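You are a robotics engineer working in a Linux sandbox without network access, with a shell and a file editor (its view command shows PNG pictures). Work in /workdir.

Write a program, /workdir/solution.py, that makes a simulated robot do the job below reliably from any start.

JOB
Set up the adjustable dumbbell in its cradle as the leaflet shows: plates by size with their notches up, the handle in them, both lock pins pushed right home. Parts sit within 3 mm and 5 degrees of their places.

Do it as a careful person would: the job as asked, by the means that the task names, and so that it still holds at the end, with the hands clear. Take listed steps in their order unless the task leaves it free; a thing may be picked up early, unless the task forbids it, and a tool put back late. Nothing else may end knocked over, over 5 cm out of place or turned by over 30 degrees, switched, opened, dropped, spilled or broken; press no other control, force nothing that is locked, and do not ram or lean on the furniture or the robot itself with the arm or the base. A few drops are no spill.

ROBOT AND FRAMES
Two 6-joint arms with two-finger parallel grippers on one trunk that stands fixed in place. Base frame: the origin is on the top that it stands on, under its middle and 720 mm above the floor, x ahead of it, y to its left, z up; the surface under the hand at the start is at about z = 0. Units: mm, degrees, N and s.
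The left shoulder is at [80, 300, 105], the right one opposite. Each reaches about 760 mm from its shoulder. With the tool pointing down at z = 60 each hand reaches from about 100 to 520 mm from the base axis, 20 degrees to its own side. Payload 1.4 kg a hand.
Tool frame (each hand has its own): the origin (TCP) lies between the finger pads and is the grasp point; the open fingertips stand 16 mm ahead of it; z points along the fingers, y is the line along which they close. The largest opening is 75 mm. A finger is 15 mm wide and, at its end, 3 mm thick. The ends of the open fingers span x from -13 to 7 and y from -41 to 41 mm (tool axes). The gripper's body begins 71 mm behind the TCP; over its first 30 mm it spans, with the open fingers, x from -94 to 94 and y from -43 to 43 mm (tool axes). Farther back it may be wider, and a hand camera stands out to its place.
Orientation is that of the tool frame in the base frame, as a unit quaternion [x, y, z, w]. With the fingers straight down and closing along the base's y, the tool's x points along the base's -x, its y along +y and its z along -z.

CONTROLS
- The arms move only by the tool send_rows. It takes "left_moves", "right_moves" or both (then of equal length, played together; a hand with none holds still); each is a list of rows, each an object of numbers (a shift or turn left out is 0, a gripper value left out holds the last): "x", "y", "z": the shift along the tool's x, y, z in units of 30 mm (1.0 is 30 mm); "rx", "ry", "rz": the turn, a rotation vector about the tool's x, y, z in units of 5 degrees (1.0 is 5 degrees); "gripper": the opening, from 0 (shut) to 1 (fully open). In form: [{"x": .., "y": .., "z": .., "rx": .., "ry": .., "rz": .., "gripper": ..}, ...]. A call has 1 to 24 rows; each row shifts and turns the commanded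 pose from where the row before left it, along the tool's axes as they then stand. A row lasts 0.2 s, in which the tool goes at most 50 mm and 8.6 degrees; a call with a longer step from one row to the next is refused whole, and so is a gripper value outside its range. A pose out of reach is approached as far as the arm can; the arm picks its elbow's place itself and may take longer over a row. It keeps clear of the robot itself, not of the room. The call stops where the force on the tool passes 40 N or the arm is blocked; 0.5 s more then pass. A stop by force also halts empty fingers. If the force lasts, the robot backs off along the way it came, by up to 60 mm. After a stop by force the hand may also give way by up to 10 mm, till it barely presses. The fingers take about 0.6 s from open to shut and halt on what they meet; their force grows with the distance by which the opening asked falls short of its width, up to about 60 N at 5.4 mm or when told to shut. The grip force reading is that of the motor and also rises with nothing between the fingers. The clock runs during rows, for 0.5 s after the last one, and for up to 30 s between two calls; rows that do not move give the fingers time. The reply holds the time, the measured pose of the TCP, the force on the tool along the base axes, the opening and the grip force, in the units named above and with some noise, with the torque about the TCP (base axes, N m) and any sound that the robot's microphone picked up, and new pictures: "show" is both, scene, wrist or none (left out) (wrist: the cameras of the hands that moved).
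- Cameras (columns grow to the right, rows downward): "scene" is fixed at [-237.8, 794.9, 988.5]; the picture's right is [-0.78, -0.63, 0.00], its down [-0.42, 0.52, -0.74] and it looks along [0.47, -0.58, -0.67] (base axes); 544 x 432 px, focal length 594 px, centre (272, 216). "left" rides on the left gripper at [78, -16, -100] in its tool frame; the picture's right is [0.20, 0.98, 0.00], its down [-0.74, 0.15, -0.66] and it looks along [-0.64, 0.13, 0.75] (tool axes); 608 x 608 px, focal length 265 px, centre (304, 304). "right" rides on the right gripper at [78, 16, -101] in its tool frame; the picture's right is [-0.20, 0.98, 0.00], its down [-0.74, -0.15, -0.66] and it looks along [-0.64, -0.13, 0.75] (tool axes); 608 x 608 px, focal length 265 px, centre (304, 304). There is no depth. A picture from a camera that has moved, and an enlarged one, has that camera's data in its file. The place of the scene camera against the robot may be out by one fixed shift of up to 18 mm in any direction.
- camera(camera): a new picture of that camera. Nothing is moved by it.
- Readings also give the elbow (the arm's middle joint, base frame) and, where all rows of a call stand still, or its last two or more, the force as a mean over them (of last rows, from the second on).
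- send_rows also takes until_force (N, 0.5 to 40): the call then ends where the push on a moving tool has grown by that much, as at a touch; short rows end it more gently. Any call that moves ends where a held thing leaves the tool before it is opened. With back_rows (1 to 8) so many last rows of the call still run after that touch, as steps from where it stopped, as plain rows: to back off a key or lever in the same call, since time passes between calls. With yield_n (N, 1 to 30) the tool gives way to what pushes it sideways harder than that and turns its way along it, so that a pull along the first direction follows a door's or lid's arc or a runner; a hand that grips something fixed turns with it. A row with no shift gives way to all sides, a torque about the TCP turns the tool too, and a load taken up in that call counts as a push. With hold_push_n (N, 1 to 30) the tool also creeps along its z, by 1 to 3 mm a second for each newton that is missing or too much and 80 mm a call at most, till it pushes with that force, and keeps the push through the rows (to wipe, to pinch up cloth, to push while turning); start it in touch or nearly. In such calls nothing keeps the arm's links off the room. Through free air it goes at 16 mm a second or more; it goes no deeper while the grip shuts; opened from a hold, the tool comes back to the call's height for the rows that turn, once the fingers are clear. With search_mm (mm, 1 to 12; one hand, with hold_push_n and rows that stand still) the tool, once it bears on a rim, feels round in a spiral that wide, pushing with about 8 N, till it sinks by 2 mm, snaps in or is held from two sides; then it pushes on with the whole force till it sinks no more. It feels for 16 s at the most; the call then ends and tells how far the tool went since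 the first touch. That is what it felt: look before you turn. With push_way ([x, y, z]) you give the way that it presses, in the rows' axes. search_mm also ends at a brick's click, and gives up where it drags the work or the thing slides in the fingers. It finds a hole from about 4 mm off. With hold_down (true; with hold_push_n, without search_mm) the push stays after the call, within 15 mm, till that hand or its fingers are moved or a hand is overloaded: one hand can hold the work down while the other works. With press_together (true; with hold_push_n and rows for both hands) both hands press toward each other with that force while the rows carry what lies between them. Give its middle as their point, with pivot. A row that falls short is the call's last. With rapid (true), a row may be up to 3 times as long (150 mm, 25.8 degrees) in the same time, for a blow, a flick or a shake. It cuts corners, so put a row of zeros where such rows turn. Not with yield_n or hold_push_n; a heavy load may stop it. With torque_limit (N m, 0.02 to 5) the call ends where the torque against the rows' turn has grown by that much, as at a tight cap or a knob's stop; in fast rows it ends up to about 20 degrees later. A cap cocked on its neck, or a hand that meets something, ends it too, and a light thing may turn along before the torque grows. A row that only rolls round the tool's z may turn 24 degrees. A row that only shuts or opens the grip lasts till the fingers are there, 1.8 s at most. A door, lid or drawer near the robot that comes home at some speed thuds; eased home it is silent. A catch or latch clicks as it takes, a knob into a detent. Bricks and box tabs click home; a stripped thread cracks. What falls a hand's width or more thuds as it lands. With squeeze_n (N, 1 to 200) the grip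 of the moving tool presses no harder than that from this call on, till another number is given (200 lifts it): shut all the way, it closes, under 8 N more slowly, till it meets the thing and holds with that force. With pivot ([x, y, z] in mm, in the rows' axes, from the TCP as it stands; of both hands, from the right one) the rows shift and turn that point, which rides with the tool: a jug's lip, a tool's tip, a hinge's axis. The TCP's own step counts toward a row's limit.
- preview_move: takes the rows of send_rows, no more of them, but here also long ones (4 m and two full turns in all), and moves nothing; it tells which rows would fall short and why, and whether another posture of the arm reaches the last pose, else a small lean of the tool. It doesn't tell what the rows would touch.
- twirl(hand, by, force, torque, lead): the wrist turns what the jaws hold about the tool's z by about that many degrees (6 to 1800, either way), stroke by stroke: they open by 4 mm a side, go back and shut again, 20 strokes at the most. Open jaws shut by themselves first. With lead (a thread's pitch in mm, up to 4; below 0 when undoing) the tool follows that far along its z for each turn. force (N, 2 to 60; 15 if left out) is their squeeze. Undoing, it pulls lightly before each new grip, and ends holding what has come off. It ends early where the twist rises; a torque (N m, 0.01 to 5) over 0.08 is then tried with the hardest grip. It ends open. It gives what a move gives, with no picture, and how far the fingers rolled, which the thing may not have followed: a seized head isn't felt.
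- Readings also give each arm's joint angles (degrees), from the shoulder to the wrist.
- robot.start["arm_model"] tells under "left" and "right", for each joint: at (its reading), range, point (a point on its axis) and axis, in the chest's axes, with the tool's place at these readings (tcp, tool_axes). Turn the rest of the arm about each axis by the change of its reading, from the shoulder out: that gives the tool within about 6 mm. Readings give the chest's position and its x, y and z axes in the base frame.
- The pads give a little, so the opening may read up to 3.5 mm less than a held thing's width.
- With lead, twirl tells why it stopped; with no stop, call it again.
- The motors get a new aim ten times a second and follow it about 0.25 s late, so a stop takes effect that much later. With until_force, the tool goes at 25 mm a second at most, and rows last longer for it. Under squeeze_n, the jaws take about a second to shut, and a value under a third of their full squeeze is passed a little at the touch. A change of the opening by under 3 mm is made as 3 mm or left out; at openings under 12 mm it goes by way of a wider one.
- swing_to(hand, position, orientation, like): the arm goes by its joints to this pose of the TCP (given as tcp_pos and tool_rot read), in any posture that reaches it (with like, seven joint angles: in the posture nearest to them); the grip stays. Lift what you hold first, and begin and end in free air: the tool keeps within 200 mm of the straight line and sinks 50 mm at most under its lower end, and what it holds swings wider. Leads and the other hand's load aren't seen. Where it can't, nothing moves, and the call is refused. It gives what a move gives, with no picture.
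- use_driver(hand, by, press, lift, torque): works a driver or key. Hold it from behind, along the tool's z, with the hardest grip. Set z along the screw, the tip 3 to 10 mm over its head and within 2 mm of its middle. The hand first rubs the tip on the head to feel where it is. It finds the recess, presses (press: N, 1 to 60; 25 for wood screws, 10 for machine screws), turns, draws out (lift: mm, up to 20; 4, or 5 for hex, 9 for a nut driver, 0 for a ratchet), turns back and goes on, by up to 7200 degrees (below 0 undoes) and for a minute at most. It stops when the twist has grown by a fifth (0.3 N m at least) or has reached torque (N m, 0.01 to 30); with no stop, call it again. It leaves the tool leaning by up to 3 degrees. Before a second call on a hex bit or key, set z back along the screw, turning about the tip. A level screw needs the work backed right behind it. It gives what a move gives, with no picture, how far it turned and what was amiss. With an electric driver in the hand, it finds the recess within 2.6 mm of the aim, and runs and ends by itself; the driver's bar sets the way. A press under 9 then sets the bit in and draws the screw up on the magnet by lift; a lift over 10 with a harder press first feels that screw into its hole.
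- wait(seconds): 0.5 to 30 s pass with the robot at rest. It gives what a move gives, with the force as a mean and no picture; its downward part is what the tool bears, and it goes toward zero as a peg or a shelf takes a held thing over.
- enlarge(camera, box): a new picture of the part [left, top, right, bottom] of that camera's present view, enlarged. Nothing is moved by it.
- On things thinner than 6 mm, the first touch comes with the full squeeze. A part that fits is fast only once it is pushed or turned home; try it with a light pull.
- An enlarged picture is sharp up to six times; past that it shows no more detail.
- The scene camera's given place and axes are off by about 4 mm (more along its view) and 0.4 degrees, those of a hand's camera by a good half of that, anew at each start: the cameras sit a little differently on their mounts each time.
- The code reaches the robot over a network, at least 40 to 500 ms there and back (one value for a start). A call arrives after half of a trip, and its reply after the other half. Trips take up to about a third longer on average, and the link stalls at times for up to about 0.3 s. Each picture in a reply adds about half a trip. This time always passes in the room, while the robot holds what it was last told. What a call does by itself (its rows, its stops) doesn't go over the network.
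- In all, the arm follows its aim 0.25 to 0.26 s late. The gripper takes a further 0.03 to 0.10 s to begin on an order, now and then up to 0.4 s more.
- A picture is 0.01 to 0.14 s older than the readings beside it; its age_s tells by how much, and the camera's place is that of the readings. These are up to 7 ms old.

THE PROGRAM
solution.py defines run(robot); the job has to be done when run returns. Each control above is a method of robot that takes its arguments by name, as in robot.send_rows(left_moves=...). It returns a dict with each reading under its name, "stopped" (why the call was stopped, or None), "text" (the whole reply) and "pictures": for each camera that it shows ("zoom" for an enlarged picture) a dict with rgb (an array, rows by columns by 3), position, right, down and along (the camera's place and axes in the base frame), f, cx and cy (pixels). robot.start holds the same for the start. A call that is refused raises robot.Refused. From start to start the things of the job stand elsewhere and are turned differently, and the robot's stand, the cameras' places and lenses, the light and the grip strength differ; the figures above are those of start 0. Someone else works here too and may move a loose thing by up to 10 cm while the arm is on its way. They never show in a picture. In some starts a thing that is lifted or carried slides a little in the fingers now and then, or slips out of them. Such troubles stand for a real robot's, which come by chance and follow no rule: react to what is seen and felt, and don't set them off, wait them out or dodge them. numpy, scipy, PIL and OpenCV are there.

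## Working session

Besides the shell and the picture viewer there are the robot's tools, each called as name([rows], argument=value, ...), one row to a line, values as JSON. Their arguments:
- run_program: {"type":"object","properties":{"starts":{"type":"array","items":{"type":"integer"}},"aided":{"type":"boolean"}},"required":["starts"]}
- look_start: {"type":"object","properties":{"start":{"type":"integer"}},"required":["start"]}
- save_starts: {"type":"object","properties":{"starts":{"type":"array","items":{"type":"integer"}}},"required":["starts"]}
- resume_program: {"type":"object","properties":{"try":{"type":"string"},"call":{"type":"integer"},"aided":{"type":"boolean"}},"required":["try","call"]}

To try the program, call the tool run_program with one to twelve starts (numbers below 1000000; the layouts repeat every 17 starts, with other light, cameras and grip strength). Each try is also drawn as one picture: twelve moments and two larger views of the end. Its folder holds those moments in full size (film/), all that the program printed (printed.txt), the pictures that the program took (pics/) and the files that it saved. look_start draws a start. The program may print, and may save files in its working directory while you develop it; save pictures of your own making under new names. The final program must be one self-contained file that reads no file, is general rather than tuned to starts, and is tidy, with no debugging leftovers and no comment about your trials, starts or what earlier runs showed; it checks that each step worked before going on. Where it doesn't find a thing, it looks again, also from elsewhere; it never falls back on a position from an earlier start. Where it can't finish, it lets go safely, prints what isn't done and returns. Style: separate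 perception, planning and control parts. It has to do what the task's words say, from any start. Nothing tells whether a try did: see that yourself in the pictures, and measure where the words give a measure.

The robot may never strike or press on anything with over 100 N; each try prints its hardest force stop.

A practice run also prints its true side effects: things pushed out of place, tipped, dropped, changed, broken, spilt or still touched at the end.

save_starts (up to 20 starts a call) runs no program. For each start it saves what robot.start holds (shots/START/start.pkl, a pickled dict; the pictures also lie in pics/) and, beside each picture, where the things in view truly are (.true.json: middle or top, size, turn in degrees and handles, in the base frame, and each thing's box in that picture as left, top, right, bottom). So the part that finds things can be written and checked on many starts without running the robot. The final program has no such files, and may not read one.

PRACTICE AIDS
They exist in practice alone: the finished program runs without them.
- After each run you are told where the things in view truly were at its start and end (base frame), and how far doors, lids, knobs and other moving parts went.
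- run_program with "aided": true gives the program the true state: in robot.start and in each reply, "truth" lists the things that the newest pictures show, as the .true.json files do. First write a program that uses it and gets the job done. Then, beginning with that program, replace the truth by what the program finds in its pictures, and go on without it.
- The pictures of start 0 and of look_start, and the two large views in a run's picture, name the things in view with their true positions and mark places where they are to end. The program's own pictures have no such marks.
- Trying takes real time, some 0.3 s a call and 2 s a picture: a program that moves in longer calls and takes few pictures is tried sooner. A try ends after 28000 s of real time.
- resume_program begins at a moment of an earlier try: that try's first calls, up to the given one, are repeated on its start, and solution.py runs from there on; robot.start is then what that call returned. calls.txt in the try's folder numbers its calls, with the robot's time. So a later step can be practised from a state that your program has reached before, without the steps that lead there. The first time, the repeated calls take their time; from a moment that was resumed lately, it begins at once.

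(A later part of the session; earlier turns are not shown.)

```bash
cd /workdir/dev; cat src/e_control.py
```

```text
# ---------------------------------------------------------------------------------------------
# Control. Poses are given in the cradle's frame; each arm learns from its pictures of the
# cradle where it stands in that frame and by how much its joint readings are off.
# ---------------------------------------------------------------------------------------------

LEFT, RIGHT = 1, -1                                              # also the signs of the cradle's two ends
SIDE_NAMES = {LEFT: 'left', RIGHT: 'right'}
JOINTS = [0, 1, 3, 4, 5, 6]                                      # the readings that belong to a joint
FRICTION = np.array([0.3, 0.65, 0.62, 0.45, 0.52, 0.45])        # a moving joint's lag, degrees
STIFFNESS = np.array([80, 80, 80, 10, 10, 10]) * 1000 * RAD      # N mm for each degree
ELBOW, LEAST_ELBOW = 2, 15.0
FULL_OPENING = 75.0
ROWS_PER_CALL = 24
LEAST_CRADLE_POINTS = 200                                        # a mere sliver of the cradle misleads

OFFSETS, MOUNT, STAND, PLAY = slice(0, 6), slice(6, 12), slice(12, 18), slice(18, 24)
CALIBRATION_SIGMA = np.r_[2, 2, 2, 5, 3, 3, 1.5, 1.5, 1.5, 0.2, 0.2, 0.2, 30, 30, 2, 0.2, 0.2, 10, [0.15] * 6]


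class Chain:
    """An arm's joints, as the robot describes them."""

    def __init__(self, model, chest):
        self.at = np.array(model['at'])[JOINTS]
        self.limits = np.array(model['range'])[JOINTS]
        self.points = apply(chest, np.array(model['point'])[JOINTS])
        axes = np.array(model['axis'])[JOINTS] @ chest[:3, :3].T
        self.axes = axes / np.linalg.norm(axes, axis=1)[:, None]
        self.home = chest @ pose(model['tcp'], Rotation.from_matrix(np.transpose(model['tool_axes'])).as_matrix())

    def forward(self, q):
        """The tool's pose, and its shift and turn for each degree of each joint."""
        turns = Rotation.from_rotvec(self.axes * (q - self.at)[:, None], degrees=True).as_matrix()
        T, points, axes = np.eye(4), [], []
        for point, axis, R in zip(self.points, self.axes, turns):
            points.append(apply(T, point))
            axes.append(T[:3, :3] @ axis)
            T = T @ pose(point - R @ point, R)
        T = T @ self.home
        return T, np.c_[np.cross(axes, T[:3, 3] - points) * RAD, axes].T

    def inverse(self, goal, q, limits=None):
        """Joint angles for a pose; at a limit the tool's position counts for more than its turn."""
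        low, high = (-np.inf, np.inf) if limits is None else limits.T
        weight = np.repeat([1, 0.4], 3)
        for _ in range(30):
            T, rates = self.forward(q)
            miss = weight * np.r_[goal[:3, 3] - T[:3, 3], to_twist(goal @ inv(T))[3:]]
            rates = weight[:, None] * rates
            wish = np.linalg.lstsq(rates, miss, rcond=1e-5)[0]
            step = np.clip(q + wish, low, high) - q
            free = np.abs(step - wish) < 1e-9
            step[free] = np.linalg.lstsq(rates[:, free], miss - rates[:, ~free] @ step[~free], rcond=1e-5)[0]
            q = np.clip(q + step / max(1, np.abs(step).max() / 20), low, high)
            if np.abs(step).max() < 1e-3:
                break
        return q


class Calibration:
    """A Kalman filter over joint offsets, the camera's mount, the arm's stand and the joints' play."""

    def __init__(self, chain, mount):
        self.chain, self.nominal_mount = chain, mount
        self.restart(np.eye(4))

    def restart(self, cradle):
        """Begins anew from a rough pose of the cradle in the base frame."""
        self.cradle, self.state, self.cov = cradle, np.zeros(24), np.diag(CALIBRATION_SIGMA ** 2)

    @property
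    def base(self):
        """The pose of the robot's base."""
        return inv(self.cradle @ from_twist(self.state[STAND]))

    @property
    def mount(self):
        return self.nominal_mount @ from_twist(self.state[MOUNT])

    def tool(self, q, state=None):
        x = self.state if state is None else state
        return inv(self.cradle @ from_twist(x[STAND])) @ self.chain.forward(q + x[OFFSETS] + x[PLAY])[0]

    def joints(self, tool, near):
        error = self.state[OFFSETS] + self.state[PLAY]
        limits = self.chain.limits + [4, -4] + error[:, None]
        return self.chain.inverse(self.cradle @ from_twist(self.state[STAND]) @ tool, near + error, limits) - error

    def camera(self, q, state=None):
        x = self.state if state is None else state
        return self.tool(q, x) @ self.nominal_mount @ from_twist(x[MOUNT])

    def rates(self, q, state):
        """The twist that the cradle seems to make in the picture for each number of the state."""
        here = self.camera(q, state)
        return np.array([to_twist(here @ inv(self.camera(q, state + d))) for d in np.eye(24) * 0.01]).T / 0.01

    def loosen(self, drift=0.03):
        """Forgets the play, which changes with each move, and lets the offsets drift."""
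        self.cov[PLAY, :] = self.cov[:, PLAY] = 0
        self.cov[PLAY, PLAY] = np.diag(CALIBRATION_SIGMA[PLAY] ** 2)
        self.cov[OFFSETS, OFFSETS] += np.eye(6) * drift ** 2

    def doubt(self, q):
        rates = self.rates(q, self.state)
        return rates @ self.cov @ rates.T

    def learn(self, q, fit):
        prior = self.state.copy()
        prior[PLAY] = 0
        x = prior
        for _ in range(3):
            rates = self.rates(q, x)
            gain = self.cov @ rates.T @ np.linalg.inv(rates @ self.cov @ rates.T + fit.cov)
            x = prior + gain @ (to_twist(self.camera(q, x) @ fit.pose) + rates @ (x - prior))
        self.state, self.cov = x, self.cov - gain @ rates @ self.cov

    def learn_pad_plane(self, seen):
        """A plate's middle, seen here from the camera, lies midway between the pads: that shows the mount."""
        def off_plane(x):
            return apply(self.nominal_mount @ from_twist(x[MOUNT]), seen)[1]
        miss = off_plane(self.state)
        rates = np.array([off_plane(self.state + d) - miss for d in np.eye(24) * 0.01]) / 0.01
        self.cov[MOUNT, MOUNT] += np.diag([0.1, 0.1, 0.1, 0, 0, 0]) ** 2
        gain = self.cov @ rates / (rates @ self.cov @ rates + 0.6 ** 2 + (miss / 2) ** 2)
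        self.state, self.cov = self.state - gain * miss, self.cov - np.outer(gain, rates @ self.cov)


def between(a, b, part):
    turned = to_twist(inv(a) @ b)[3:] * part
    return pose(a[:3, 3] + (b[:3, 3] - a[:3, 3]) * part, (a @ turn(*turned))[:3, :3])


def sample_path(stops, pace):
    """One pose for each row along straight lines through the stops, easing in and out."""
    steps = [to_twist(inv(a) @ b) for a, b in zip(stops, stops[1:])]
    marks = np.cumsum([0] + [max(np.linalg.norm(s[:3]), 5 * np.linalg.norm(s[3:]), 1e-3) for s in steps])
    count = int(np.ceil(marks[-1] / pace)) + 3
    speed = np.minimum(1, np.minimum((np.arange(count) + 1) / 2, (count - np.arange(count)) ** 2 / 12))
    places = np.interp(np.cumsum(speed) / speed.sum() * marks[-1], marks, np.arange(len(stops)))
    legs = np.minimum(places.astype(int), len(steps) - 1)
    return [between(stops[k], stops[k + 1], place - k) for k, place in zip(legs, places)]


class Arm:
    """Moves one hand. Its joints lag by their friction and sag under a load, so it aims past its goal."""

    def __init__(self, robot, sign):
        start, side = robot.start, SIDE_NAMES[sign]
        self.robot, self.sign, self.side = robot, sign, side
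        self.chain = Chain(start['arm_model'][side], pose(start['chest position'], np.transpose(start['chest axes'])))
        self.read(start)
        self.wide = View(start['pictures'][side])
        self.calibration = Calibration(self.chain, inv(self.chain.forward(self.q)[0]) @ self.wide.reported)
        self.aim, self.bias = self.q.copy(), np.zeros(6)
        self.bear()

    def read(self, reply):
        get = lambda name: reply[f'{self.side}_{name}']
        tcp = pose(get('tcp_pos'), Rotation.from_quat(get('tool_rot')).as_matrix())
        self.q = self.chain.inverse(tcp, np.array(get('joint angles'))[JOINTS])
        self.width, self.force = get('width'), np.array(get('contact_force'))
        beyond = f'{self.side} hand out of reach' in reply['text']
        self.stopped = reply['stopped'] or ('out of reach' if beyond else None)

    @property
    def tool(self):
        return self.calibration.tool(self.q)

    def bear(self, point=(0, 0, 0), force=(0, 0, 0)):
        """Notes the force that is to act on the hand from now on, at a point in the tool's frame."""
        self.load = np.array(point, float), self.calibration.cradle[:3, :3] @ force

    def sag(self, q):
        """How far the joints yield to the load."""
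        (T, rates), (point, force) = self.chain.forward(q), self.load
        return np.r_[force / RAD, np.cross(T[:3, :3] @ point, force)] @ rates / STIFFNESS

    def send(self, rows, **options):
        self.read(self.robot.send_rows(**{f'{self.side}_moves': rows}, **options))

    def move(self, *stops, pace=25.0, opening=None, free=True, **options):
        """Goes through the stops; returns False if the robot stopped it. A free move touches nothing."""
        begin, q = self.q, self.q
        lean = np.clip((self.aim - self.bias + self.sag(q) - q) / FRICTION, -1, 1)
        aims = []
        for tool in sample_path([self.tool, *stops], pace):
            ahead = self.calibration.joints(tool, q)
            lean = np.clip(lean + (ahead - q) / 0.02, -1, 1)
            q = ahead
            aims.append(np.clip(q + self.bias - self.sag(q) + FRICTION * lean, *(self.chain.limits + [1, -1]).T))
        if not self.follow(aims, opening, **options):
            return False
        if free:
            slack = self.aim + self.sag(self.q) - self.q
            sliding = (np.abs(self.q - begin) > 0.15) & (np.abs(lean) == 1)
            self.bias += np.where(sliding, 0.6 * (slack - FRICTION * lean - self.bias), 0)
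            self.bias = np.clip(self.bias, slack - 1.2 * FRICTION, slack + 1.2 * FRICTION)
        return True

    def follow(self, aims, opening=None, **options):
        rows, T = [], self.chain.forward(self.aim)[0]
        for aim in aims:
            goal = self.chain.forward(aim)[0]
            whole = to_twist(inv(T) @ goal)
            pieces = int(max(np.linalg.norm(whole[:3]) / 48, np.linalg.norm(whole[3:]) / 8.2)) + 1
            for piece in range(pieces, 0, -1):
                ahead = between(T, goal, 1 / piece)
                twist = to_twist(inv(T) @ ahead) / np.repeat([30, 5], 3)
                rows.append(dict(zip(('x', 'y', 'z', 'rx', 'ry', 'rz'), twist.tolist())))
                T = ahead
        if opening is not None:
            rows[0]['gripper'] = opening / FULL_OPENING
        for k in range(0, len(rows), ROWS_PER_CALL):
            self.send(rows[k:k + ROWS_PER_CALL], **options)
            if self.stopped:
                if 'left the tool' in self.stopped:
                    self.bear()
                self.aim, self.bias = self.q - self.sag(self.q), np.zeros(6)
                return False
        self.aim = aims[-1]
        return True

    def solve(self, tool):
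        """Joint angles for a pose, or for the nearest one within the joints' limits."""
        return self.calibration.joints(tool, self.chain.at)

    def reaches(self, tool, lean=0.5):
        """Whether the tool gets there, leaning by no more than this, and without a stretched elbow."""
        q = self.solve(tool)
        miss = np.abs(to_twist(inv(tool) @ self.calibration.tool(q)))
        return miss[:3].max() < lean / 3 + 0.3 and miss[3:].max() < lean and q[ELBOW] > LEAST_ELBOW

    def way(self, start, goal):
        """Stops along a straight line, with the hand turning the way that its joints allow."""
        count = int(angle_between(start, goal) // 40) * 3
        joints = np.linspace(self.solve(start), self.solve(goal), count + 2)[1:-1]
        places = np.linspace(start[:3, 3], goal[:3, 3], count + 2)[1:-1]
        return [start, *[pose(p, self.calibration.tool(q)[:3, :3]) for p, q in zip(places, joints)], goal]

    def relax(self):
        """Takes back the push that the arm has built up against whatever it touches."""
        rest = self.q + self.bias - self.sag(self.q)
        self.follow([(self.aim + rest) / 2, rest, rest])

    def grip(self, opening, squeeze=200):
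        self.send([{'gripper': opening / FULL_OPENING}], squeeze_n=squeeze)

    def look(self, points=None):
        """A new picture, with the hand's own fingers noted in it; enlarged round the points if any are given."""
        if points is None:
            view = self.wide = View(self.robot.camera(camera=self.side)['pictures'][self.side])
        else:
            size = self.wide.size
            px = np.clip(self.wide.pixels(apply(inv(self.calibration.camera(self.q)), points)), 0, size)
            half = int(np.clip(np.ptp(px, axis=0).max() / 2 + 10, 55, size.min() / 2))
            middle = np.clip((px.min(0) + px.max(0)) / 2, half, size - half).astype(int)
            box = np.r_[middle - half, middle + half].tolist()
            view = View(self.robot.enlarge(camera=self.side, box=box)['pictures']['zoom'])
        self.q = self.chain.inverse(view.reported @ inv(self.calibration.nominal_mount), self.q)
        self.calibration.loosen()
        self.place_view(view)
        return view

    def place_view(self, view):
        view.pose, view.doubt = self.calibration.camera(self.q), self.calibration.doubt(self.q)
        view.add_hand(inv(self.calibration.mount), self.width)

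    def orient(self, view, cradle, others=(), least=0.3):
        """Corrects the calibration and the view's pose by the cradle; returns whether it showed."""
        others = seen_from(view, others)
        count = len(visible_edges(view, cradle, inv(view.pose), others, 3.0).points)
        if count < LEAST_CRADLE_POINTS * (0.45 if view.wary else 1):
            return False
        for _ in range(2):
            fit = locate(view, cradle, inv(view.pose), 2 * view.doubt, others, 0.62)
            if fit.support >= least:
                self.calibration.learn(self.q, fit)
                self.place_view(view)
                return True
            self.calibration.loosen(0.4)
            self.place_view(view)
        return False

    @property
    def fingers(self):
        return finger_bodies(self.tool, self.width)
```

```bash
cd /workdir/dev; cat src/f_workplace.py
```

```text
# ---------------------------------------------------------------------------------------------
# Planning: what is known of the things, and the skills that all steps share.
# ---------------------------------------------------------------------------------------------

TRAVEL_HEIGHT = 142.0            # of the lowest part of a hand and its load, clear of all plates
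WORK_AREA = np.mgrid[60:540:4, -520:521:4].reshape(2, -1).T.astype(float)     # in the base frame
# Where a hand looks from, as (fingertips, yaw, pitch) for the left hand; the right one mirrors them.
FIRST_LOOKOUTS = [((345, 110, 150), 0, 15), ((345, 210, 150), 0, 15), ((270, 110, 150), 0, 15),
                  ((420, 150, 150), 0, 22), ((345, 330, 150), 0, 15), ((190, 200, 150), 0, 15)]      # base frame
LOOKOUTS = dict(behind=((90, 275, 165), 0, 22), far_behind=((100, 370, 165), 10, 25), beside=((10, 260, 160), 0, 15),
                before=((-100, 270, 150), 0, 12), middle=((-130, 70, 150), -60, 12), near=((-190, 150, 150), -30, 15),
                over=((60, 70, 175), -20, 25), across=((-70, 300, 155), -70, 15), outside=((-90, 380, 160), 10, 15))
SEARCH_LOOKOUTS = [((-20, 0, 165), 0, 22), ((0, 50, 165), -45, 24), ((0, -50, 165), 45, 24),       # round a place
                   ((55, 0, 175), 0, 22), ((-110, 0, 160), 0, 18), ((0, 150, 165), -20, 22), ((0, -150, 165), 20, 22)]


class Trouble(Exception):
    """A step did not go as meant."""


def hand_pose(tip, yaw=0.0, pitch=0.0, tilt=0.0):
    """The tool's pose by its fingertips. Pitch points them away from the camera, tilt away from the robot."""
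    down = pose(R=np.diag([-1.0, 1.0, -1.0]))
    return shift(*tip) @ turn(y=-tilt) @ turn(z=yaw) @ turn(y=-pitch) @ down @ shift(z=-FINGERTIP)


def lookout_pose(lookout, side):
    (x, y, z), yaw, pitch = lookout
    return hand_pose((x, side * y, z), side * yaw, pitch)


class Thing:
    def __init__(self, kind, place):
        self.kind, self.pose = kind, place
        self.strayed = False         # it has fallen or been moved, and may lie in any way
        self.missed = []             # the grasps that have failed on it


class Grasp:
    """The tool's pose on a thing. The hand stops to look at these heights over a place this far back from it."""

    def __init__(self, place, width, opening, heights=(70, 0), back=30):
        self.pose, self.width, self.opening, self.heights, self.back = place, width, opening, heights, back

    def tool(self, place, height=None):
        """The tool's pose on a thing at this place, or at a height on the way there."""
        return place @ self.pose if height is None else shift(z=height) @ place @ self.pose @ shift(z=-self.back)


class Hold:
    """A thing in a hand, and its pose in the tool's frame."""

    def __init__(self, arm, thing, grasp):
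        self.arm, self.thing, self.grasp = arm, thing, grasp
        self.note(thing.pose)

    @property
    def pose(self):
        return self.arm.tool @ self.inhand

    def note(self, place):
        """Takes over a measured pose; a plate held by its faces always lies flat between the pads."""
        self.inhand = inv(self.arm.tool) @ place
        if self.grasp.width == PLATE_THICKNESS:
            y, z = np.sign(self.inhand[:3, 1]) * [0, 1, 0], self.inhand[:3, 2] * [1, 0, 1]
            z /= np.linalg.norm(z)
            self.inhand = pose(self.inhand[:3, 3] * [1, 0, 1], np.c_[np.cross(y, z), y, z])
        self.thing.pose = self.pose


class Workplace:
    def __init__(self, robot):
        self.arms = {sign: Arm(robot, sign) for sign in SIDE_NAMES}
        self.cradle = CRADLE.shape       # with all that has been put into it
        self.loose, self.lost, self.holders = [], [], []
        self.hold = None
        self.busy = set()                # the arms that are not parked

    # Moving

    def held_by(self, arm):
        return self.hold if self.hold and self.hold.arm is arm else None

    def go(self, arm, *stops, **options):
        stopped = None if arm.move(*stops, **options) else arm.stopped
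        if self.held_by(arm):
            self.hold.thing.pose = self.hold.pose
            self.check_grip()
        if stopped:
            raise Trouble(f'the {arm.side} arm did not get there ({stopped})')

    def carry(self, *places, **options):
        """Takes the held thing through these poses."""
        self.go(self.hold.arm, *[place @ inv(self.hold.inhand) for place in places], **options)

    def aloft(self, arm, tool):
        """This pose of the tool, raised if need be till the hand and its load pass over everything."""
        hold = self.held_by(arm)
        bodies = [(PALM, tool), *finger_bodies(tool, arm.width)]
        bodies += [(hold.thing.kind.shape, tool @ hold.inhand)] if hold else []
        return shift(z=max(0, TRAVEL_HEIGHT - lowest(bodies))) @ tool

    def travel(self, arm, goal, opening=None):
        """Takes a hand up, across and down to the goal."""
        self.busy.add(arm)
        stops = [self.aloft(arm, T) for T in arm.way(self.aloft(arm, arm.tool), self.aloft(arm, goal))]
        pace = 18 if self.held_by(arm) else 30
        if stops[0][2, 3] > arm.tool[2, 3] + 25:
            self.go(arm, stops.pop(0), pace=pace * 2 / 3)
        self.go(arm, *stops, goal, pace=pace, opening=None if self.held_by(arm) else opening)

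    def park(self, arm):
        """Takes a hand up out of the way, to where it overlooks the cradle's other end."""
        self.travel(arm, hand_pose((-20, arm.sign * 170, 230), -60 * arm.sign, 55, 20), FULL_OPENING)
        self.busy.discard(arm)
        self.observe(arm)

    def clear_hands(self):
        for arm in list(self.busy):
            self.park(arm)

    def use(self, side):
        """The arm of this side, with the other one out of its way."""
        if self.arms[-side] in self.busy:
            self.park(self.arms[-side])
        return self.arms[side]

    # Looking

    def bodies(self, but=None):
        return [(thing.kind.shape, thing.pose) for thing in self.loose if thing is not but]

    def around(self, thing=None):
        """All that may hide the thing."""
        return [(self.cradle, np.eye(4)), *self.bodies(thing), *(self.holders if thing and thing.strayed else [])]

    def observe(self, arm, points=None, wary=False):
        view = arm.look(points)
        view.wary = wary
        arm.orient(view, self.cradle, self.bodies() + self.arms[-arm.sign].fingers)
        return view

    def look_from(self, side, tool):
        self.travel(self.use(side), tool, FULL_OPENING)
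        return self.observe(self.arms[side])

    def take_stock(self, side, view, kinds):
        """Notes the things of these kinds that stand laid out in the view and are not known yet."""
        places = apply(self.arms[side].calibration.base, np.c_[WORK_AREA, np.zeros(len(WORK_AREA))])[:, :2]
        places = places[(np.abs(places) > [60, 178]).any(1)]
        for kind in kinds:
            for place in find_all(view, kind, places, self.around()):
                if all(np.linalg.norm(place[:2, 3] - thing.pose[:2, 3]) > 15 for thing in self.loose):
                    self.loose.append(Thing(kind, levelled(kind.plainest(place))))
                    self.holders += [(kind.holder, at_height(levelled(place), 0))] if kind.holder else []

    def find(self, kind, sides, first):
        """A thing of the kind on one of these sides; looks from the named lookout first, then from all."""
        def known():
            things = [thing for thing in self.loose
                      if thing.kind is kind and any(side * thing.pose[1, 3] > -60 for side in sides)]
            return min(things, key=lambda thing: (not thing.strayed, abs(thing.pose[1, 3])), default=None)
        for side, name in product(sides, sorted(LOOKOUTS, key=lambda name: name != first)):
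            if not known():
                view = self.look_from(side, lookout_pose(LOOKOUTS[name], side))
                self.take_stock(side, view, PLATES.values() if kind in PLATES.values() else [kind])
        if not known():
            self.lose(Thing(kind, lookout_pose(LOOKOUTS[first], sides[0])), 'was not found')
        return known()

    def lose(self, thing, why):
        """Notes that a thing has to be searched for, and gives up this go."""
        self.loose = [other for other in self.loose if other is not thing]
        self.lost.append(thing)
        thing.strayed = True
        raise Trouble(f'the {thing.kind.name} {why}')

    def search(self):
        """Looks from ever more places for what has got lost, and for what that may have knocked over."""
        near = self.lost[0].pose[:3, 3]
        side = LEFT if near[1] > 0 else RIGHT
        round_it = shift(np.clip(near[0], -60, 105), side * np.clip(side * near[1], 100, 400))
        goals = [round_it @ lookout_pose(lookout, side) for lookout in SEARCH_LOOKOUTS]
        goals += [lookout_pose(lookout, side) for lookout in LOOKOUTS.values()]
        goals = [goal for goal in goals if side * goal[1, 3] > 45 and self.arms[side].reaches(goal, 3)]
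        views = []
        for goal in goals:
            views.append(self.look_from(side, goal))
            if len(views) == 3:
                self.recount(views, near)
            for thing in self.lost[:] if len(views) >= 3 else []:
                place = find_stray(views[-5:], thing.kind, thing.pose[:3, 3], self.around(thing))
                if place is not None:
                    thing.pose = place
                    self.lost.remove(thing)
                    self.loose.append(thing)
            if not self.lost:
                break
        self.lost.clear()

    def recount(self, views, near):
        """Measures the things near a place anew; those that no longer show where they stood count as lost."""
        for thing in [thing for thing in self.loose if np.linalg.norm(thing.pose[:2, 3] - near[:2]) < 200]:
            evidences = [Evidence(view, thing.kind, self.around(thing), True) for view in views]
            place = confirm_stray(evidences, thing.pose, self.around(thing))
            if place is not None and angle_between(place, thing.pose) < 10:
                thing.pose = pose(place[:3, 3], thing.pose[:3, :3])
            elif place is not None or mean_evidence(evidences, thing.pose)[0] < 0:
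                with suppress(Trouble):
                    self.lose(thing, 'has been knocked')

    def follow_up(self, arm, thing, slack):
        """Looks again at a thing that the hand is coming to."""
        place = find_near(self.observe(arm), thing.kind, thing.pose, slack, self.around(thing), thing.strayed)
        if place is None or np.linalg.norm(place[:2, 3] - thing.pose[:2, 3]) > 6 * slack:
            self.lose(thing, 'is not where it was')
        if thing.strayed:
            thing.pose = place
        elif thing.kind in PLATES.values() and abs(heading(inv(thing.pose) @ place)) < 5:
            thing.pose = pose(place[:3, 3], thing.pose[:3, :3])      # edge on, a plate's turn shows poorly
        else:
            thing.pose = levelled(place)

    # Holding

    def pick(self, arm, thing, grasp):
        """Comes to a thing by stages, looking at each, and grips it."""
        self.travel(arm, grasp.tool(thing.pose, grasp.heights[0]), grasp.opening)
        self.follow_up(arm, thing, 5)
        thing.missed.append(grasp)
        for height in grasp.heights[1:]:
            self.go(arm, grasp.tool(thing.pose, height), pace=12)
            self.follow_up(arm, thing, 2)
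        if grasp.back:
            self.go(arm, grasp.tool(thing.pose) @ shift(z=-grasp.back / 3), pace=6)
            self.follow_up(arm, thing, 2)
            self.go(arm, grasp.tool(thing.pose), pace=4, free=False)
            arm.relax()
        else:
            self.go(arm, grasp.tool(thing.pose), pace=10)
        arm.grip(0)
        if abs(arm.width - grasp.width + 1) > 3:
            arm.grip(grasp.opening)
            self.go(arm, arm.tool @ shift(z=-grasp.back), pace=8)
            self.lose(thing, 'was missed by the grip')
        thing.missed.clear()
        self.hold = Hold(arm, thing, grasp)
        arm.bear(self.hold.inhand[:3, 3], (0, 0, -thing.kind.weight))

    def check_grip(self):
        hold = self.hold
        if hold.arm.stopped:
            hold.arm.grip(0)
        if hold.arm.width < hold.grasp.width - 5:
            self.hold = None
            hold.arm.bear()
            self.lose(hold.thing, 'slipped out of the fingers')

    def look_at_held(self, cov):
        """Measures anew how the held thing lies in the fingers."""
        hold = self.hold
        view = self.observe(hold.arm)
        fit = sight(view, hold.thing.kind.shape, hold.pose, cov, self.around(hold.thing), enough=0.42)
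        hold.note(fit.pose if fit.support > 0.25 else hold.pose)

    def release(self, opening):
        """Lets go of the held thing, with no push left on it."""
        arm = self.hold.arm
        arm.bear()
        arm.relax()
        arm.grip(opening)
        self.hold = None

    def set_down(self, rest):
        """Stands or lays the held thing on the bench in this pose."""
        hold = self.hold
        arm, thing = hold.arm, hold.thing
        self.travel(arm, shift(z=45) @ rest @ inv(hold.inhand))
        for height, doubt in ((20, 3), (8, 1)):
            self.look_at_held(spread(doubt, doubt))
            self.carry(shift(z=height) @ rest, pace=8)
        self.carry(shift(z=-4) @ rest, pace=4, free=False)
        self.release(hold.grasp.opening)
        thing.pose, thing.strayed = thing.kind.plainest(shift(*(hold.pose - rest)[:2, 3]) @ rest), True
        self.go(arm, arm.tool @ shift(z=-40), pace=6)

    # Choosing grasps

    def obstacles(self, arm, thing):
        other = self.arms[-arm.sign]
        return [(self.cradle, np.eye(4)), (LEAFLET_ROOM, np.eye(4)), (PALM, other.tool), *other.fingers,
                *self.bodies(thing), *self.holders]

    def room(self, arm, thing, grasp, place):
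        """The least gap that the hand leaves on its way to the thing at this place; -inf if it can't get there."""
        tool = grasp.tool(place)
        way = [tool @ shift(z=-4), tool @ shift(z=-15), grasp.tool(place, 0), grasp.tool(place, 40)]
        too_low = lowest([(PALM, tool)]) < 7 or lowest(finger_bodies(way[0], grasp.opening)) < 0
        if tool[2, 2] > -0.42 or too_low or not (arm.reaches(tool) and arm.reaches(way[-1], 10)):
            return -np.inf
        obstacles = self.obstacles(arm, thing)
        return min(min(gap(finger_bodies(T, grasp.opening), obstacles), gap([(PALM, T)], obstacles) - 5) for T in way)

    def plan_rest(self, arm, thing, grasps, rests):
        """The first of these grasps that can put the thing down, in a pose from the earliest group of rests."""
        obstacles = self.obstacles(arm, thing)
        for group in rests:
            group = [rest for rest in group if gap([(thing.kind.shape, shift(z=WIDE_GAP) @ rest)], obstacles) > 10]
            for grasp, rest in product(grasps, group):
                if self.room(arm, thing, grasp, rest) > 1:
                    return grasp, rest
        raise Trouble(f'there is no way to take the {thing.kind.name} and put it down')

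    def plan_regrasp(self, arm, thing, grasps, rests):
        """Plans with the grasps that leave ample room, and with tighter ones only where there are none."""
        rooms = {grasp: self.room(arm, thing, grasp, thing.pose) for grasp in grasps if grasp not in thing.missed}
        for least in (6, 3, 1):
            with suppress(Trouble):
                return self.plan_rest(arm, thing, [grasp for grasp in rooms if rooms[grasp] > least], rests)
        with suppress(Trouble):       # slim fingers that brush a neighbour only shift it a little
            tight = [grasp for grasp in rooms if -8 < rooms[grasp] <= 1]
            return self.plan_rest(arm, thing, sorted(tight, key=rooms.get, reverse=True), rests)
        self.lose(thing, 'lies where the hand has no room')
```

```bash
cd /workdir/dev; cat src/g_steps.py
```

```text
# ---------------------------------------------------------------------------------------------
# Planning: the job's steps. Each one looks before it acts and checks what it has done; after a
# Trouble it is called again, and goes on from the state that things are in.
# ---------------------------------------------------------------------------------------------

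PLATE_TOPS = AXIS_HEIGHT + max(PLATE_RADIUS.values())
ATTEMPTS = 8
FREE_SPOTS = [(-10, 265), (-20, 330), (-130, 160)]       # beside the cradle's left end; the right one mirrors them


class Bearings:
    """Finds the cradle and calibrates an arm by several views of it."""

    def __init__(self, work, side):
        self.work, self.side, self.name = work, side, f'find the cradle with the {SIDE_NAMES[side]} hand'

    def carry_out(self):
        work = self.work
        arm = work.use(self.side)
        for lookout in FIRST_LOOKOUTS:
            arm.calibration.restart(np.eye(4))
            work.travel(arm, lookout_pose(lookout, self.side), FULL_OPENING)
            if self.recognise(arm) and self.calibrate(arm):
                return
        arm.calibration.restart(np.eye(4))
        work.busy.discard(arm)
        raise Trouble('the cradle was not found')

    def recognise(self, arm):
        view = arm.look()
        for guess in likely_poses(Evidence(view, CRADLE, []), WORK_AREA[::3], 2):
            arm.calibration.restart(CRADLE.plainest(guess))
            arm.place_view(view)
            if arm.orient(view, CRADLE.shape, least=0.42):
                return True
        return False

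    def calibrate(self, arm):
        good = 0
        for lookout in [((-20, 60, 115), -20, 15), ((-20, 110, 145), -80, 20), ((20, 140, 145), 15, 20)]:
            self.work.go(arm, lookout_pose(lookout, self.side))
            good += arm.orient(arm.look(), CRADLE.shape, least=0.4)
        return good >= 2

    def put_aside(self):
        """Nothing is held yet."""


class Fitting:
    """One part's way to its place. A subclass tells how it is grasped, lifted, put in, looked at and mended."""

    def __init__(self, work, name, kind, sides, place):
        self.work, self.name, self.kind, self.sides, self.place = work, name, kind, sides, place
        self.side, self.thing = sides[0], None

    @property
    def arm(self):
        return self.work.arms[self.side]

    @property
    def off(self):
        """How far the thing is from its place, as a twist."""
        return to_twist(inv(self.place) @ self.thing.pose)

    def is_in(self):
        return (np.abs(self.off) < self.MENDABLE).all()

    def carry_out(self):
        work = self.work
        if work.hold and work.hold.grasp is not self.grasp:
            self.put_aside()
        if work.lost:
            work.search()
        if self.thing not in work.loose:
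            self.thing = work.find(self.kind, self.sides, self.LOOKOUT)
        if not work.hold and not self.is_in():
            self.fetch()
        if work.hold:
            self.lift()
            self.put_in()
        self.check()

    def fetch(self):
        """Takes the thing in the usual grasp; one that lies wrong for that is first put right."""
        work, thing = self.work, self.thing
        arm = work.use(self.side)
        for _ in range(4):
            if not thing.strayed or thing.pose[2, 2] > 0.975 and work.room(arm, thing, self.grasp, thing.pose) > -2:
                return work.pick(arm, thing, self.grasp)
            grasp, rest = work.plan_regrasp(arm, thing, self.other_grasps, self.rests())
            work.pick(arm, thing, grasp)
            work.set_down(rest)
        raise Trouble(f'the {self.kind.name} still lies wrong')

    def check(self):
        """Mends what is off, then counts the thing as part of the cradle."""
        work, thing = self.work, self.thing
        for _ in range(4):
            fit = self.inspect()
            thing.pose = fit.pose
            if fit.support < 0.25 or not self.is_in():
                work.lose(thing, 'does not show at its place')
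            if (np.abs(self.off) < self.TOLERANCE).all():
                work.loose.remove(thing)
                work.cradle = work.cradle.joined(self.kind.shape, self.place)
                return
            self.mend()
        raise Trouble(f'the {self.kind.name} does not sit right')

    def put_aside(self):
        """Puts down whatever is still in the hand."""
        hold = self.work.hold
        if hold:
            hold.grasp = Grasp(inv(hold.inhand), hold.grasp.width, hold.grasp.opening)
            self.work.set_down(self.work.plan_rest(hold.arm, hold.thing, [hold.grasp], self.rests())[1])

    def on_free_spots(self, height, turns):
        return [shift(x, self.side * y, height) @ T for x, y in FREE_SPOTS for T in turns]


class PlateFitting(Fitting):
    LOOKOUT = 'behind'
    TOLERANCE, MENDABLE = [3, 3, 3, 4, 3.5, 4], [9, 5, 9, 8, 22, 8]

    def __init__(self, work, colour, end, slot):
        name = f'seat a {colour} plate in slot {slot + 1} of the {SIDE_NAMES[end]} end'
        place = shift(0, end * (FIRST_DIVIDER + SLOT_PITCH * (slot + 0.5)), AXIS_HEIGHT)
        super().__init__(work, name, PLATES[colour], [end], place)
        self.radius = radius = PLATE_RADIUS[colour]
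        self.grasp = Grasp(hand_pose((-19, 0, radius - 12), 0, 20), PLATE_THICKNESS, 27, (137 - 2 * radius, 20), 0)
        # The fingers must stay above the outer neighbour, so the plate drops the last bit by itself.
        self.drop = 2 if slot == 5 else 8 if slot == SLOTS[colour][0] else 14

    @cached_property
    def other_grasps(self):
        """By the faces, anywhere round the rim; or across the ring, from the notch to one of the flats."""
        radius, grasps = self.radius, []
        for opening, pitch, yaw, angle in product((27, 19), (10, -5, 25, -20, 40), (0, 180), range(45, 360, 45)):
            place = turn(y=angle) @ hand_pose((0, 0, radius - 16), yaw, pitch)
            grasps.append(Grasp(place, PLATE_THICKNESS, opening))
        leans = (35, 20, 10, 0, 45, 55, 72, 88, -10, -20, -35)
        for flat, lean, way, face in product((90, -90, 180, 135, -135), leans, (1, -1), EITHER_WAY):
            inner, along = (NOTCH_HALF, -0.2 * radius * np.sign(flat)) if abs(flat) == 90 else (8.5, 0)
            tip = along, (radius + inner) / 2, 7 * abs(np.sin(lean * RAD)) - 4.5
            place = face @ turn(y=flat) @ turn(x=90) @ hand_pose(tip, 90 - 90 * way, lean) @ shift(x=1.5 * (lean < 20))
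            grasps.append(Grasp(place, radius - inner, radius - inner + (14 if lean < 60 else 9)))
        plate = [(self.kind.shape, np.eye(4))]
        return [grasp for grasp in grasps if gap(finger_bodies(grasp.pose, grasp.opening), plate) > 2]

    def rests(self):
        """Best notch up; else ever nearer to that, or flat with the notch towards the robot."""
        yaws = [turn(z=yaw) @ way for yaw in (0, 25, -25) for way in EITHER_WAY]
        upright = [self.on_free_spots(self.radius, [yaw @ turn(y=roll * sign) for yaw in yaws for sign in {1, -1}])
                   for roll in (0, 45, 90)]
        flat = [turn(z=yaw) @ turn(x=90) @ way for yaw in (-90, -135, -45) for way in EITHER_WAY]
        return upright + [self.on_free_spots(PLATE_THICKNESS / 2, flat)]

    def face_view(self):
        """The plate over its end of the cradle, as the other hand sees it."""
        corners = box_corners((0, self.thing.pose[1, 3], 90), (110, 40, 100))
        return self.work.observe(self.work.arms[-self.side], corners)

    def sight_face(self):
        cov, others = spread(6, 0.7, 6, 0.3, 10, 0.3), self.work.around(self.thing) + self.arm.fingers
        return sight(self.face_view(), self.kind.shape, self.thing.pose, cov, others)

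    def check_notch(self):
        """Where a fallen plate's notch points is hard to see from its edge; in the hand it shows its face."""
        work, thing = self.work, self.thing
        seen = truest_roll([self.face_view()], self.kind.shape, thing.pose, work.around(thing) + self.arm.fingers)
        if angle_between(seen, thing.pose) > 20:
            work.hold.note(seen)
            self.put_aside()
            raise Trouble(f'the {self.kind.name} has its notch elsewhere')

    def measure(self, both_hands):
        """Measures anew how the held plate lies: its face by the other hand, its edge by the holding one."""
        work, hold = self.work, self.work.hold
        face = self.sight_face() if both_hands else None
        view = work.observe(self.arm, np.r_[box_corners((0, hold.pose[1, 3], DIVIDER_TOP), (58, 30, 0)),
                                            box_corners(hold.pose[:3, 3], (40, 8, 40))])
        slack = 0.7
        if face:
            hold.note(face.pose if face.support > 0.3 else hold.pose)
            slack = 0.7 if face.support > 0.3 else 3
        cov = spread(slack, 1.5, slack, 0.2, slack, 0.2)
        fit = sight(view, self.kind.shape, hold.pose, cov, work.around(self.thing), 0.4)
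        if fit.support > 0.22:
            self.arm.calibration.learn_pad_plane(apply(inv(view.pose), fit.pose[:3, 3]))
        hold.note(fit.pose if fit.support > 0.22 else hold.pose)

    def bring(self, height, aside, both_hands=False, **options):
        """Aims the plate at a pose over its place; returns by how much it misses that."""
        self.work.carry(shift(0, aside, height) @ self.place, **options)
        self.measure(both_hands)
        return self.off - [0, aside, height, 0, 0, 0]

    @property
    def carrying_height(self):
        return PLATE_TOPS + 10 + 1.05 * self.radius

    def lift(self):
        here = self.thing.pose
        self.work.carry(shift(z=25) @ here, at_height(levelled(here), self.carrying_height), pace=20)

    def put_in(self):
        work, place, arm = self.work, self.place, self.arm
        hover = DIVIDER_TOP + self.radius - AXIS_HEIGHT + 8
        work.carry(at_height(shift(y=-4 * self.side) @ place, self.carrying_height) @ turn(y=-12))
        work.carry(shift(0, -4 * self.side, hover + 14) @ place, pace=15)
        self.measure(both_hands=True)
        if self.thing.strayed:
            self.check_notch()
        for aside in (0, 0, 2, -2, 4, -4):
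            for k in range(4):
                off = self.bring(hover - 2 * k, aside, pace=6)
                if abs(off[0]) < 2.5 and abs(off[1]) < 0.7:
                    break
            if self.bring(self.drop, aside, both_hands=True, pace=5, free=False)[2] < 4.5:
                break
            work.carry(shift(0, aside, hover + 8) @ place, pace=8)
        else:
            raise Trouble(f'the {self.kind.name} does not go into its slot')
        work.release(16)
        self.thing.pose, self.thing.strayed = place, False
        work.go(arm, at_height(arm.tool, 150), pace=15)

    def inspect(self):
        return self.sight_face()

    def mend(self):
        """Rolls a plate that hangs askew in its seat back, with the shut fingertips in its notch."""
        work, arm = self.work, self.arm
        x, _, z = apply(self.thing.pose, [0, 0, self.radius - 9])

        def tip(x, height):
            return hand_pose((x, self.place[1, 3], z + height), 0, 15)
        work.travel(arm, tip(x, 30), 0)
        for height in (14, 0):
            work.observe(arm)
            work.go(arm, tip(x, height), pace=5, free=height > 0)
        work.go(arm, tip(-3.5 * np.sign(x), 0), pace=3, free=False)
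        work.go(arm, tip(0, 0), tip(0, 40), pace=6)


class HandleFitting(Fitting):
    LOOKOUT = 'middle'
    TOLERANCE, MENDABLE = [3, 3, 3.5, 3, 4, 3], [5, 5, 5, 4, 6, 4]
    CARRYING_HEIGHT = PLATE_TOPS + COLLAR_RADIUS + 15

    def __init__(self, work):
        super().__init__(work, 'lay the handle in the plates', HANDLE, [RIGHT, LEFT], shift(z=AXIS_HEIGHT))
        self.other_grasps = [Grasp(hand_pose((0, 0, 0), yaw, 8, tilt) @ shift(z=FINGERTIP - 3), 28, 60)
                             for tilt in (0, 20, -20) for yaw in (90, -90)]
        self.grasp, self.seen = None, None

    def rests(self):
        return [[shift(x, 0, COLLAR_RADIUS) @ way for x in (-140, -170) for way in EITHER_WAY]]

    def fetch(self):
        self.side = LEFT if (inv(self.work.arms[RIGHT].calibration.base) @ self.thing.pose)[1, 3] > 70 else RIGHT
        self.grasp = Grasp(hand_pose((0, 0, 0), -90 * self.side, 8, 16) @ shift(z=FINGERTIP - 3), 28, 60, (100, 50), 0)
        super().fetch()

    def lift(self):
        self.work.carry(at_height(levelled(self.thing.pose), self.CARRYING_HEIGHT), pace=12)

    def measure(self):
        """Along its axis the holding hand sees the handle better, across it the other hand does."""
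        work, thing = self.work, self.thing
        work.look_at_held(spread(1, 1, 1, 3, 1, 1))
        view = work.observe(work.arms[-self.side])
        cov = spread(2, 2, 1.5, 0.7, 1, 0.7)
        fit = sight(view, HANDLE.shape, thing.pose, cov, work.around(thing) + self.arm.fingers, 0.45)
        self.seen = to_twist(inv(self.place) @ fit.pose) if fit.support > 0.28 else self.off
        self.seen[1] += 0.7 * (self.off[1] - self.seen[1])

    def bring(self, height, aside=0.0, **options):
        """Moves the handle by as much as it was last seen to be off; returns whether it got down that far."""
        correction = shift(0, aside, height) @ self.place @ inv(self.place @ from_twist(self.seen))
        self.work.go(self.arm, correction @ self.arm.tool, **options)
        self.measure()
        return self.seen[2] < height + 4.5

    def steer(self, height, across, along, aside=0.0):
        for k in (3, 2, 1, 0):
            if not self.bring(height + k, aside, pace=6) and self.seen[2] > height + 10:
                return False
            if abs(self.seen[0]) + abs(self.seen[5]) * RAD * 160 < across and abs(self.seen[1] - aside) < along:
                break
        return True

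    def put_in(self):
        work, arm = self.work, self.arm
        work.look_at_held(spread(2, 2, 2, 3, 3, 2))
        work.travel(work.arms[-self.side], hand_pose((0, -self.side * 235, 215), 90 * self.side, 35, 18), FULL_OPENING)
        work.carry(at_height(self.place, self.CARRYING_HEIGHT), pace=15)
        self.measure()
        if not (self.steer(98, 4, 1.2) and self.steer(78, 4, 2) and self.steer(64, 1.8, 2)):
            raise Trouble('the handle does not pass the plates')
        for aside in (0, 0, 0, 1, -1, 2, -2):
            if not self.steer(28, 3, 0.7, aside):
                raise Trouble('the handle does not go into the notches')
            if self.bring(10, aside, pace=5, free=False):
                break
        else:
            raise Trouble('the handle does not go down between the dividers')
        self.bring(-4, pace=5, free=False)
        if self.seen[2] > 4:
            raise Trouble('the handle does not go down into its seats')
        work.release(45)
        self.thing.pose, self.thing.strayed = self.place, False
        work.go(arm, shift(z=100) @ arm.tool, pace=15)

    def inspect(self):
        view = self.work.observe(self.arm)
        return sight(view, HANDLE.shape, self.place, spread(2, 1, 3, 1, 3, 1), self.work.around(self.thing))

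    def mend(self):
        self.fetch()
        self.lift()
        self.put_in()


class PinFitting(Fitting):
    LOOKOUT = 'before'
    TOLERANCE, MENDABLE = [3, 2.2, 3, 5, 180, 5], [6, PIN_LENGTH + 20, 6, 8, 180, 8]
    GRIP_POINT, PUSH = 15.5, 14.0

    def __init__(self, work, end):
        face = FIRST_DIVIDER + SLOT_PITCH * 5.5 + PLATE_THICKNESS / 2
        super().__init__(work, f'push the {SIDE_NAMES[end]} lock pin home', PIN, [end],
                         turn(z=90 - 90 * end) @ shift(0, face, AXIS_HEIGHT - HOLE_DROP))
        self.bare_spot = self.place @ shift(-70 * end, PIN_LENGTH + 76, 8)
        tool = hand_pose((0, self.GRIP_POINT, 0), 90, -34) @ shift(z=5)
        self.grasp = Grasp(tool, 2 * KNOB_RADIUS, 50, (90, 45, 15), 0)
        self.other_grasps = [Grasp(hand_pose((0, 11, -6), yaw, pitch), 2 * KNOB_RADIUS, 45)
                             for pitch in (10, -15, 30) for yaw in (90, -90)]

    def rests(self):
        yaws = [turn(z=90 - 90 * self.side + yaw) for yaw in (0, 25, -25, 90, -90)]
        return [[shift(x, self.side * y, KNOB_RADIUS) @ yaw for x, y in ((-10, 330), (-180, 300)) for yaw in group]
                for group in (yaws[:3], yaws[3:])]

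    def draw_out(self):
        if self.work.hold and self.is_in():
            self.work.carry(self.place @ shift(y=PIN_LENGTH + 25), pace=6, free=False)

    def put_aside(self):
        self.draw_out()
        super().put_aside()

    def lift(self):
        self.draw_out()
        self.work.carry(at_height(levelled(self.thing.pose), max(60, self.thing.pose[2, 3] + 15)), pace=10)

    @property
    def tip(self):
        """Where the pin's tip is from the mouth of its hole."""
        return apply(inv(self.place) @ self.thing.pose, [0, -PIN_LENGTH, 0])

    def observe(self):
        """The cradle's ends may lie in shadow, so the picture is read warily."""
        return self.work.observe(self.arm, wary=True)

    def measure(self):
        """Takes the pin over the bare bench, where its outline shows well, and measures how it is held."""
        hold = self.work.hold
        self.work.carry(self.bare_spot, pace=15)
        fit = sight_held_pin(self.arm.look(), hold.pose, self.GRIP_POINT)
        hold.note(fit.pose if fit.support > 0.25 else hold.pose)
        if abs((self.grasp.pose @ hold.inhand)[2, 1]) > np.sin(8 * RAD):
            self.put_aside()
            raise Trouble('the pin has turned in the fingers')

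    def sight_hole(self, view, hole):
        """Where the hole shows in the plate's face, from where it should be; the given place if it doesn't show."""
        plate = (PLATES['red'].blocks, self.place @ shift(0, -PLATE_THICKNESS / 2, HOLE_DROP))
        fit = sight(view, HOLE, self.place, spread(2, 0.05, 2, 0.05, 0.05, 0.05), [plate, (PIN.shape, self.thing.pose)])
        return (inv(self.place) @ fit.pose)[:3, 3] if fit.support > 0.45 and fit.count > 30 else hole

    def bring(self, *tips, **options):
        """Takes the tip through these points, given from the mouth of the hole, and looks."""
        self.work.carry(*[self.place @ shift(x, y + PIN_LENGTH, z) for x, y, z in tips], **options)
        return self.observe()

    def enter(self):
        """Puts the tip into the hole and returns the hole's place.

        One camera can't tell well how far off the tip is, so it comes along the line of sight, where that
        doesn't matter. Each try has a run-up, since the joints are steadiest when they keep their direction.
        """
        hole = np.zeros(3)
        for _ in range(4):
            self.measure()
            self.bring((0, 15, 22), pace=12)
            view = self.bring((0, 12, 0), pace=6)
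            hole = self.sight_hole(view, hole)
            line = (inv(self.place) @ view.pose)[:3, 3] - self.tip
            line /= line[1]
            for _ in range(6):
                self.bring(hole + 20 * line, pace=8, free=False)
                hole = self.sight_hole(self.bring(hole + 6 * line, pace=4), hole)
                if np.linalg.norm(self.tip - hole - self.tip[1] * line) < 1.3:
                    break
            self.bring(hole - 2.5 * line, hole - [0, 10, 0], pace=3, free=False)
            if self.tip[1] < -6:
                return hole
            self.bring(hole + [0, 20, 0], pace=8)
        raise Trouble('the pin does not find its hole')

    def put_in(self):
        work, arm = self.work, self.arm
        work.cradle = work.cradle.joined(HOLE, self.place)
        if self.thing.strayed:
            work.travel(arm, shift(z=20) @ self.bare_spot @ inv(work.hold.inhand))
        hole = self.enter()
        for depth in (40, 70, PIN_LENGTH - 2):
            self.bring(hole - [0, depth, 0], pace=5, free=False)
            if self.tip[1] > 22 - depth:
                raise Trouble('the pin sticks in its hole')
        work.release(50)
        self.thing.strayed = False
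        self.back_off()
        self.mend()

    def back_off(self):
        tool = self.arm.tool
        self.work.go(self.arm, shift(y=self.side * 20) @ tool, shift(0, self.side * 45, 12) @ tool, pace=6)

    def inspect(self):
        cov = spread(0.7, 4, 0.7, 0.5, 0.1, 0.5)
        fit = sight(self.observe(), PIN.shape, self.thing.pose, cov, self.work.around(self.thing))
        too_deep = max(0, -(inv(self.place) @ fit.pose)[1, 3])       # the knob can't pass the plate
        return fit._replace(pose=fit.pose @ shift(y=too_deep))

    def mend(self):
        """Pushes the pin right home, with the shut fingertips on its knob."""
        work, arm = self.work, self.arm

        def tip(gap):
            return self.place @ hand_pose((0, KNOB_LENGTH + 6 + gap, -4), 90, -34)
        arm.grip(0)
        work.go(arm, tip(self.off[1] + 12), pace=8)
        self.observe()
        work.go(arm, tip(0), pace=4, free=False)
        arm.bear((0, 0, FINGERTIP), (0, self.side * self.PUSH, 0))
        try:
            work.go(arm, tip(0), pace=4, free=False)
        finally:
            arm.bear()
        self.thing.pose = self.place
        self.back_off()


def job_steps(work):
    """The leaflet's steps, in their order."""
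    bearings = [Bearings(work, side) for side in SIDE_NAMES]
    plates = [PlateFitting(work, colour, end, slot)
              for colour in PLATES for end in SIDE_NAMES for slot in SLOTS[colour]]
    return [*bearings, *plates, HandleFitting(work), *[PinFitting(work, end) for end in SIDE_NAMES]]


def attempt(robot, action):
    for _ in range(ATTEMPTS):
        try:
            action()
            return True
        except (Trouble, robot.Refused) as trouble:
            print(f'Trouble: {trouble}.')
    return False


def run(robot):
    work = Workplace(robot)
    steps = job_steps(work)
    while steps and attempt(robot, steps[0].carry_out):
        steps.pop(0)
    if steps:
        attempt(robot, steps[0].put_aside)
    attempt(robot, work.clear_hands)
    print('Not done: ' + '; '.join(step.name for step in steps) + '.' if steps else 'The dumbbell is set up.')
```

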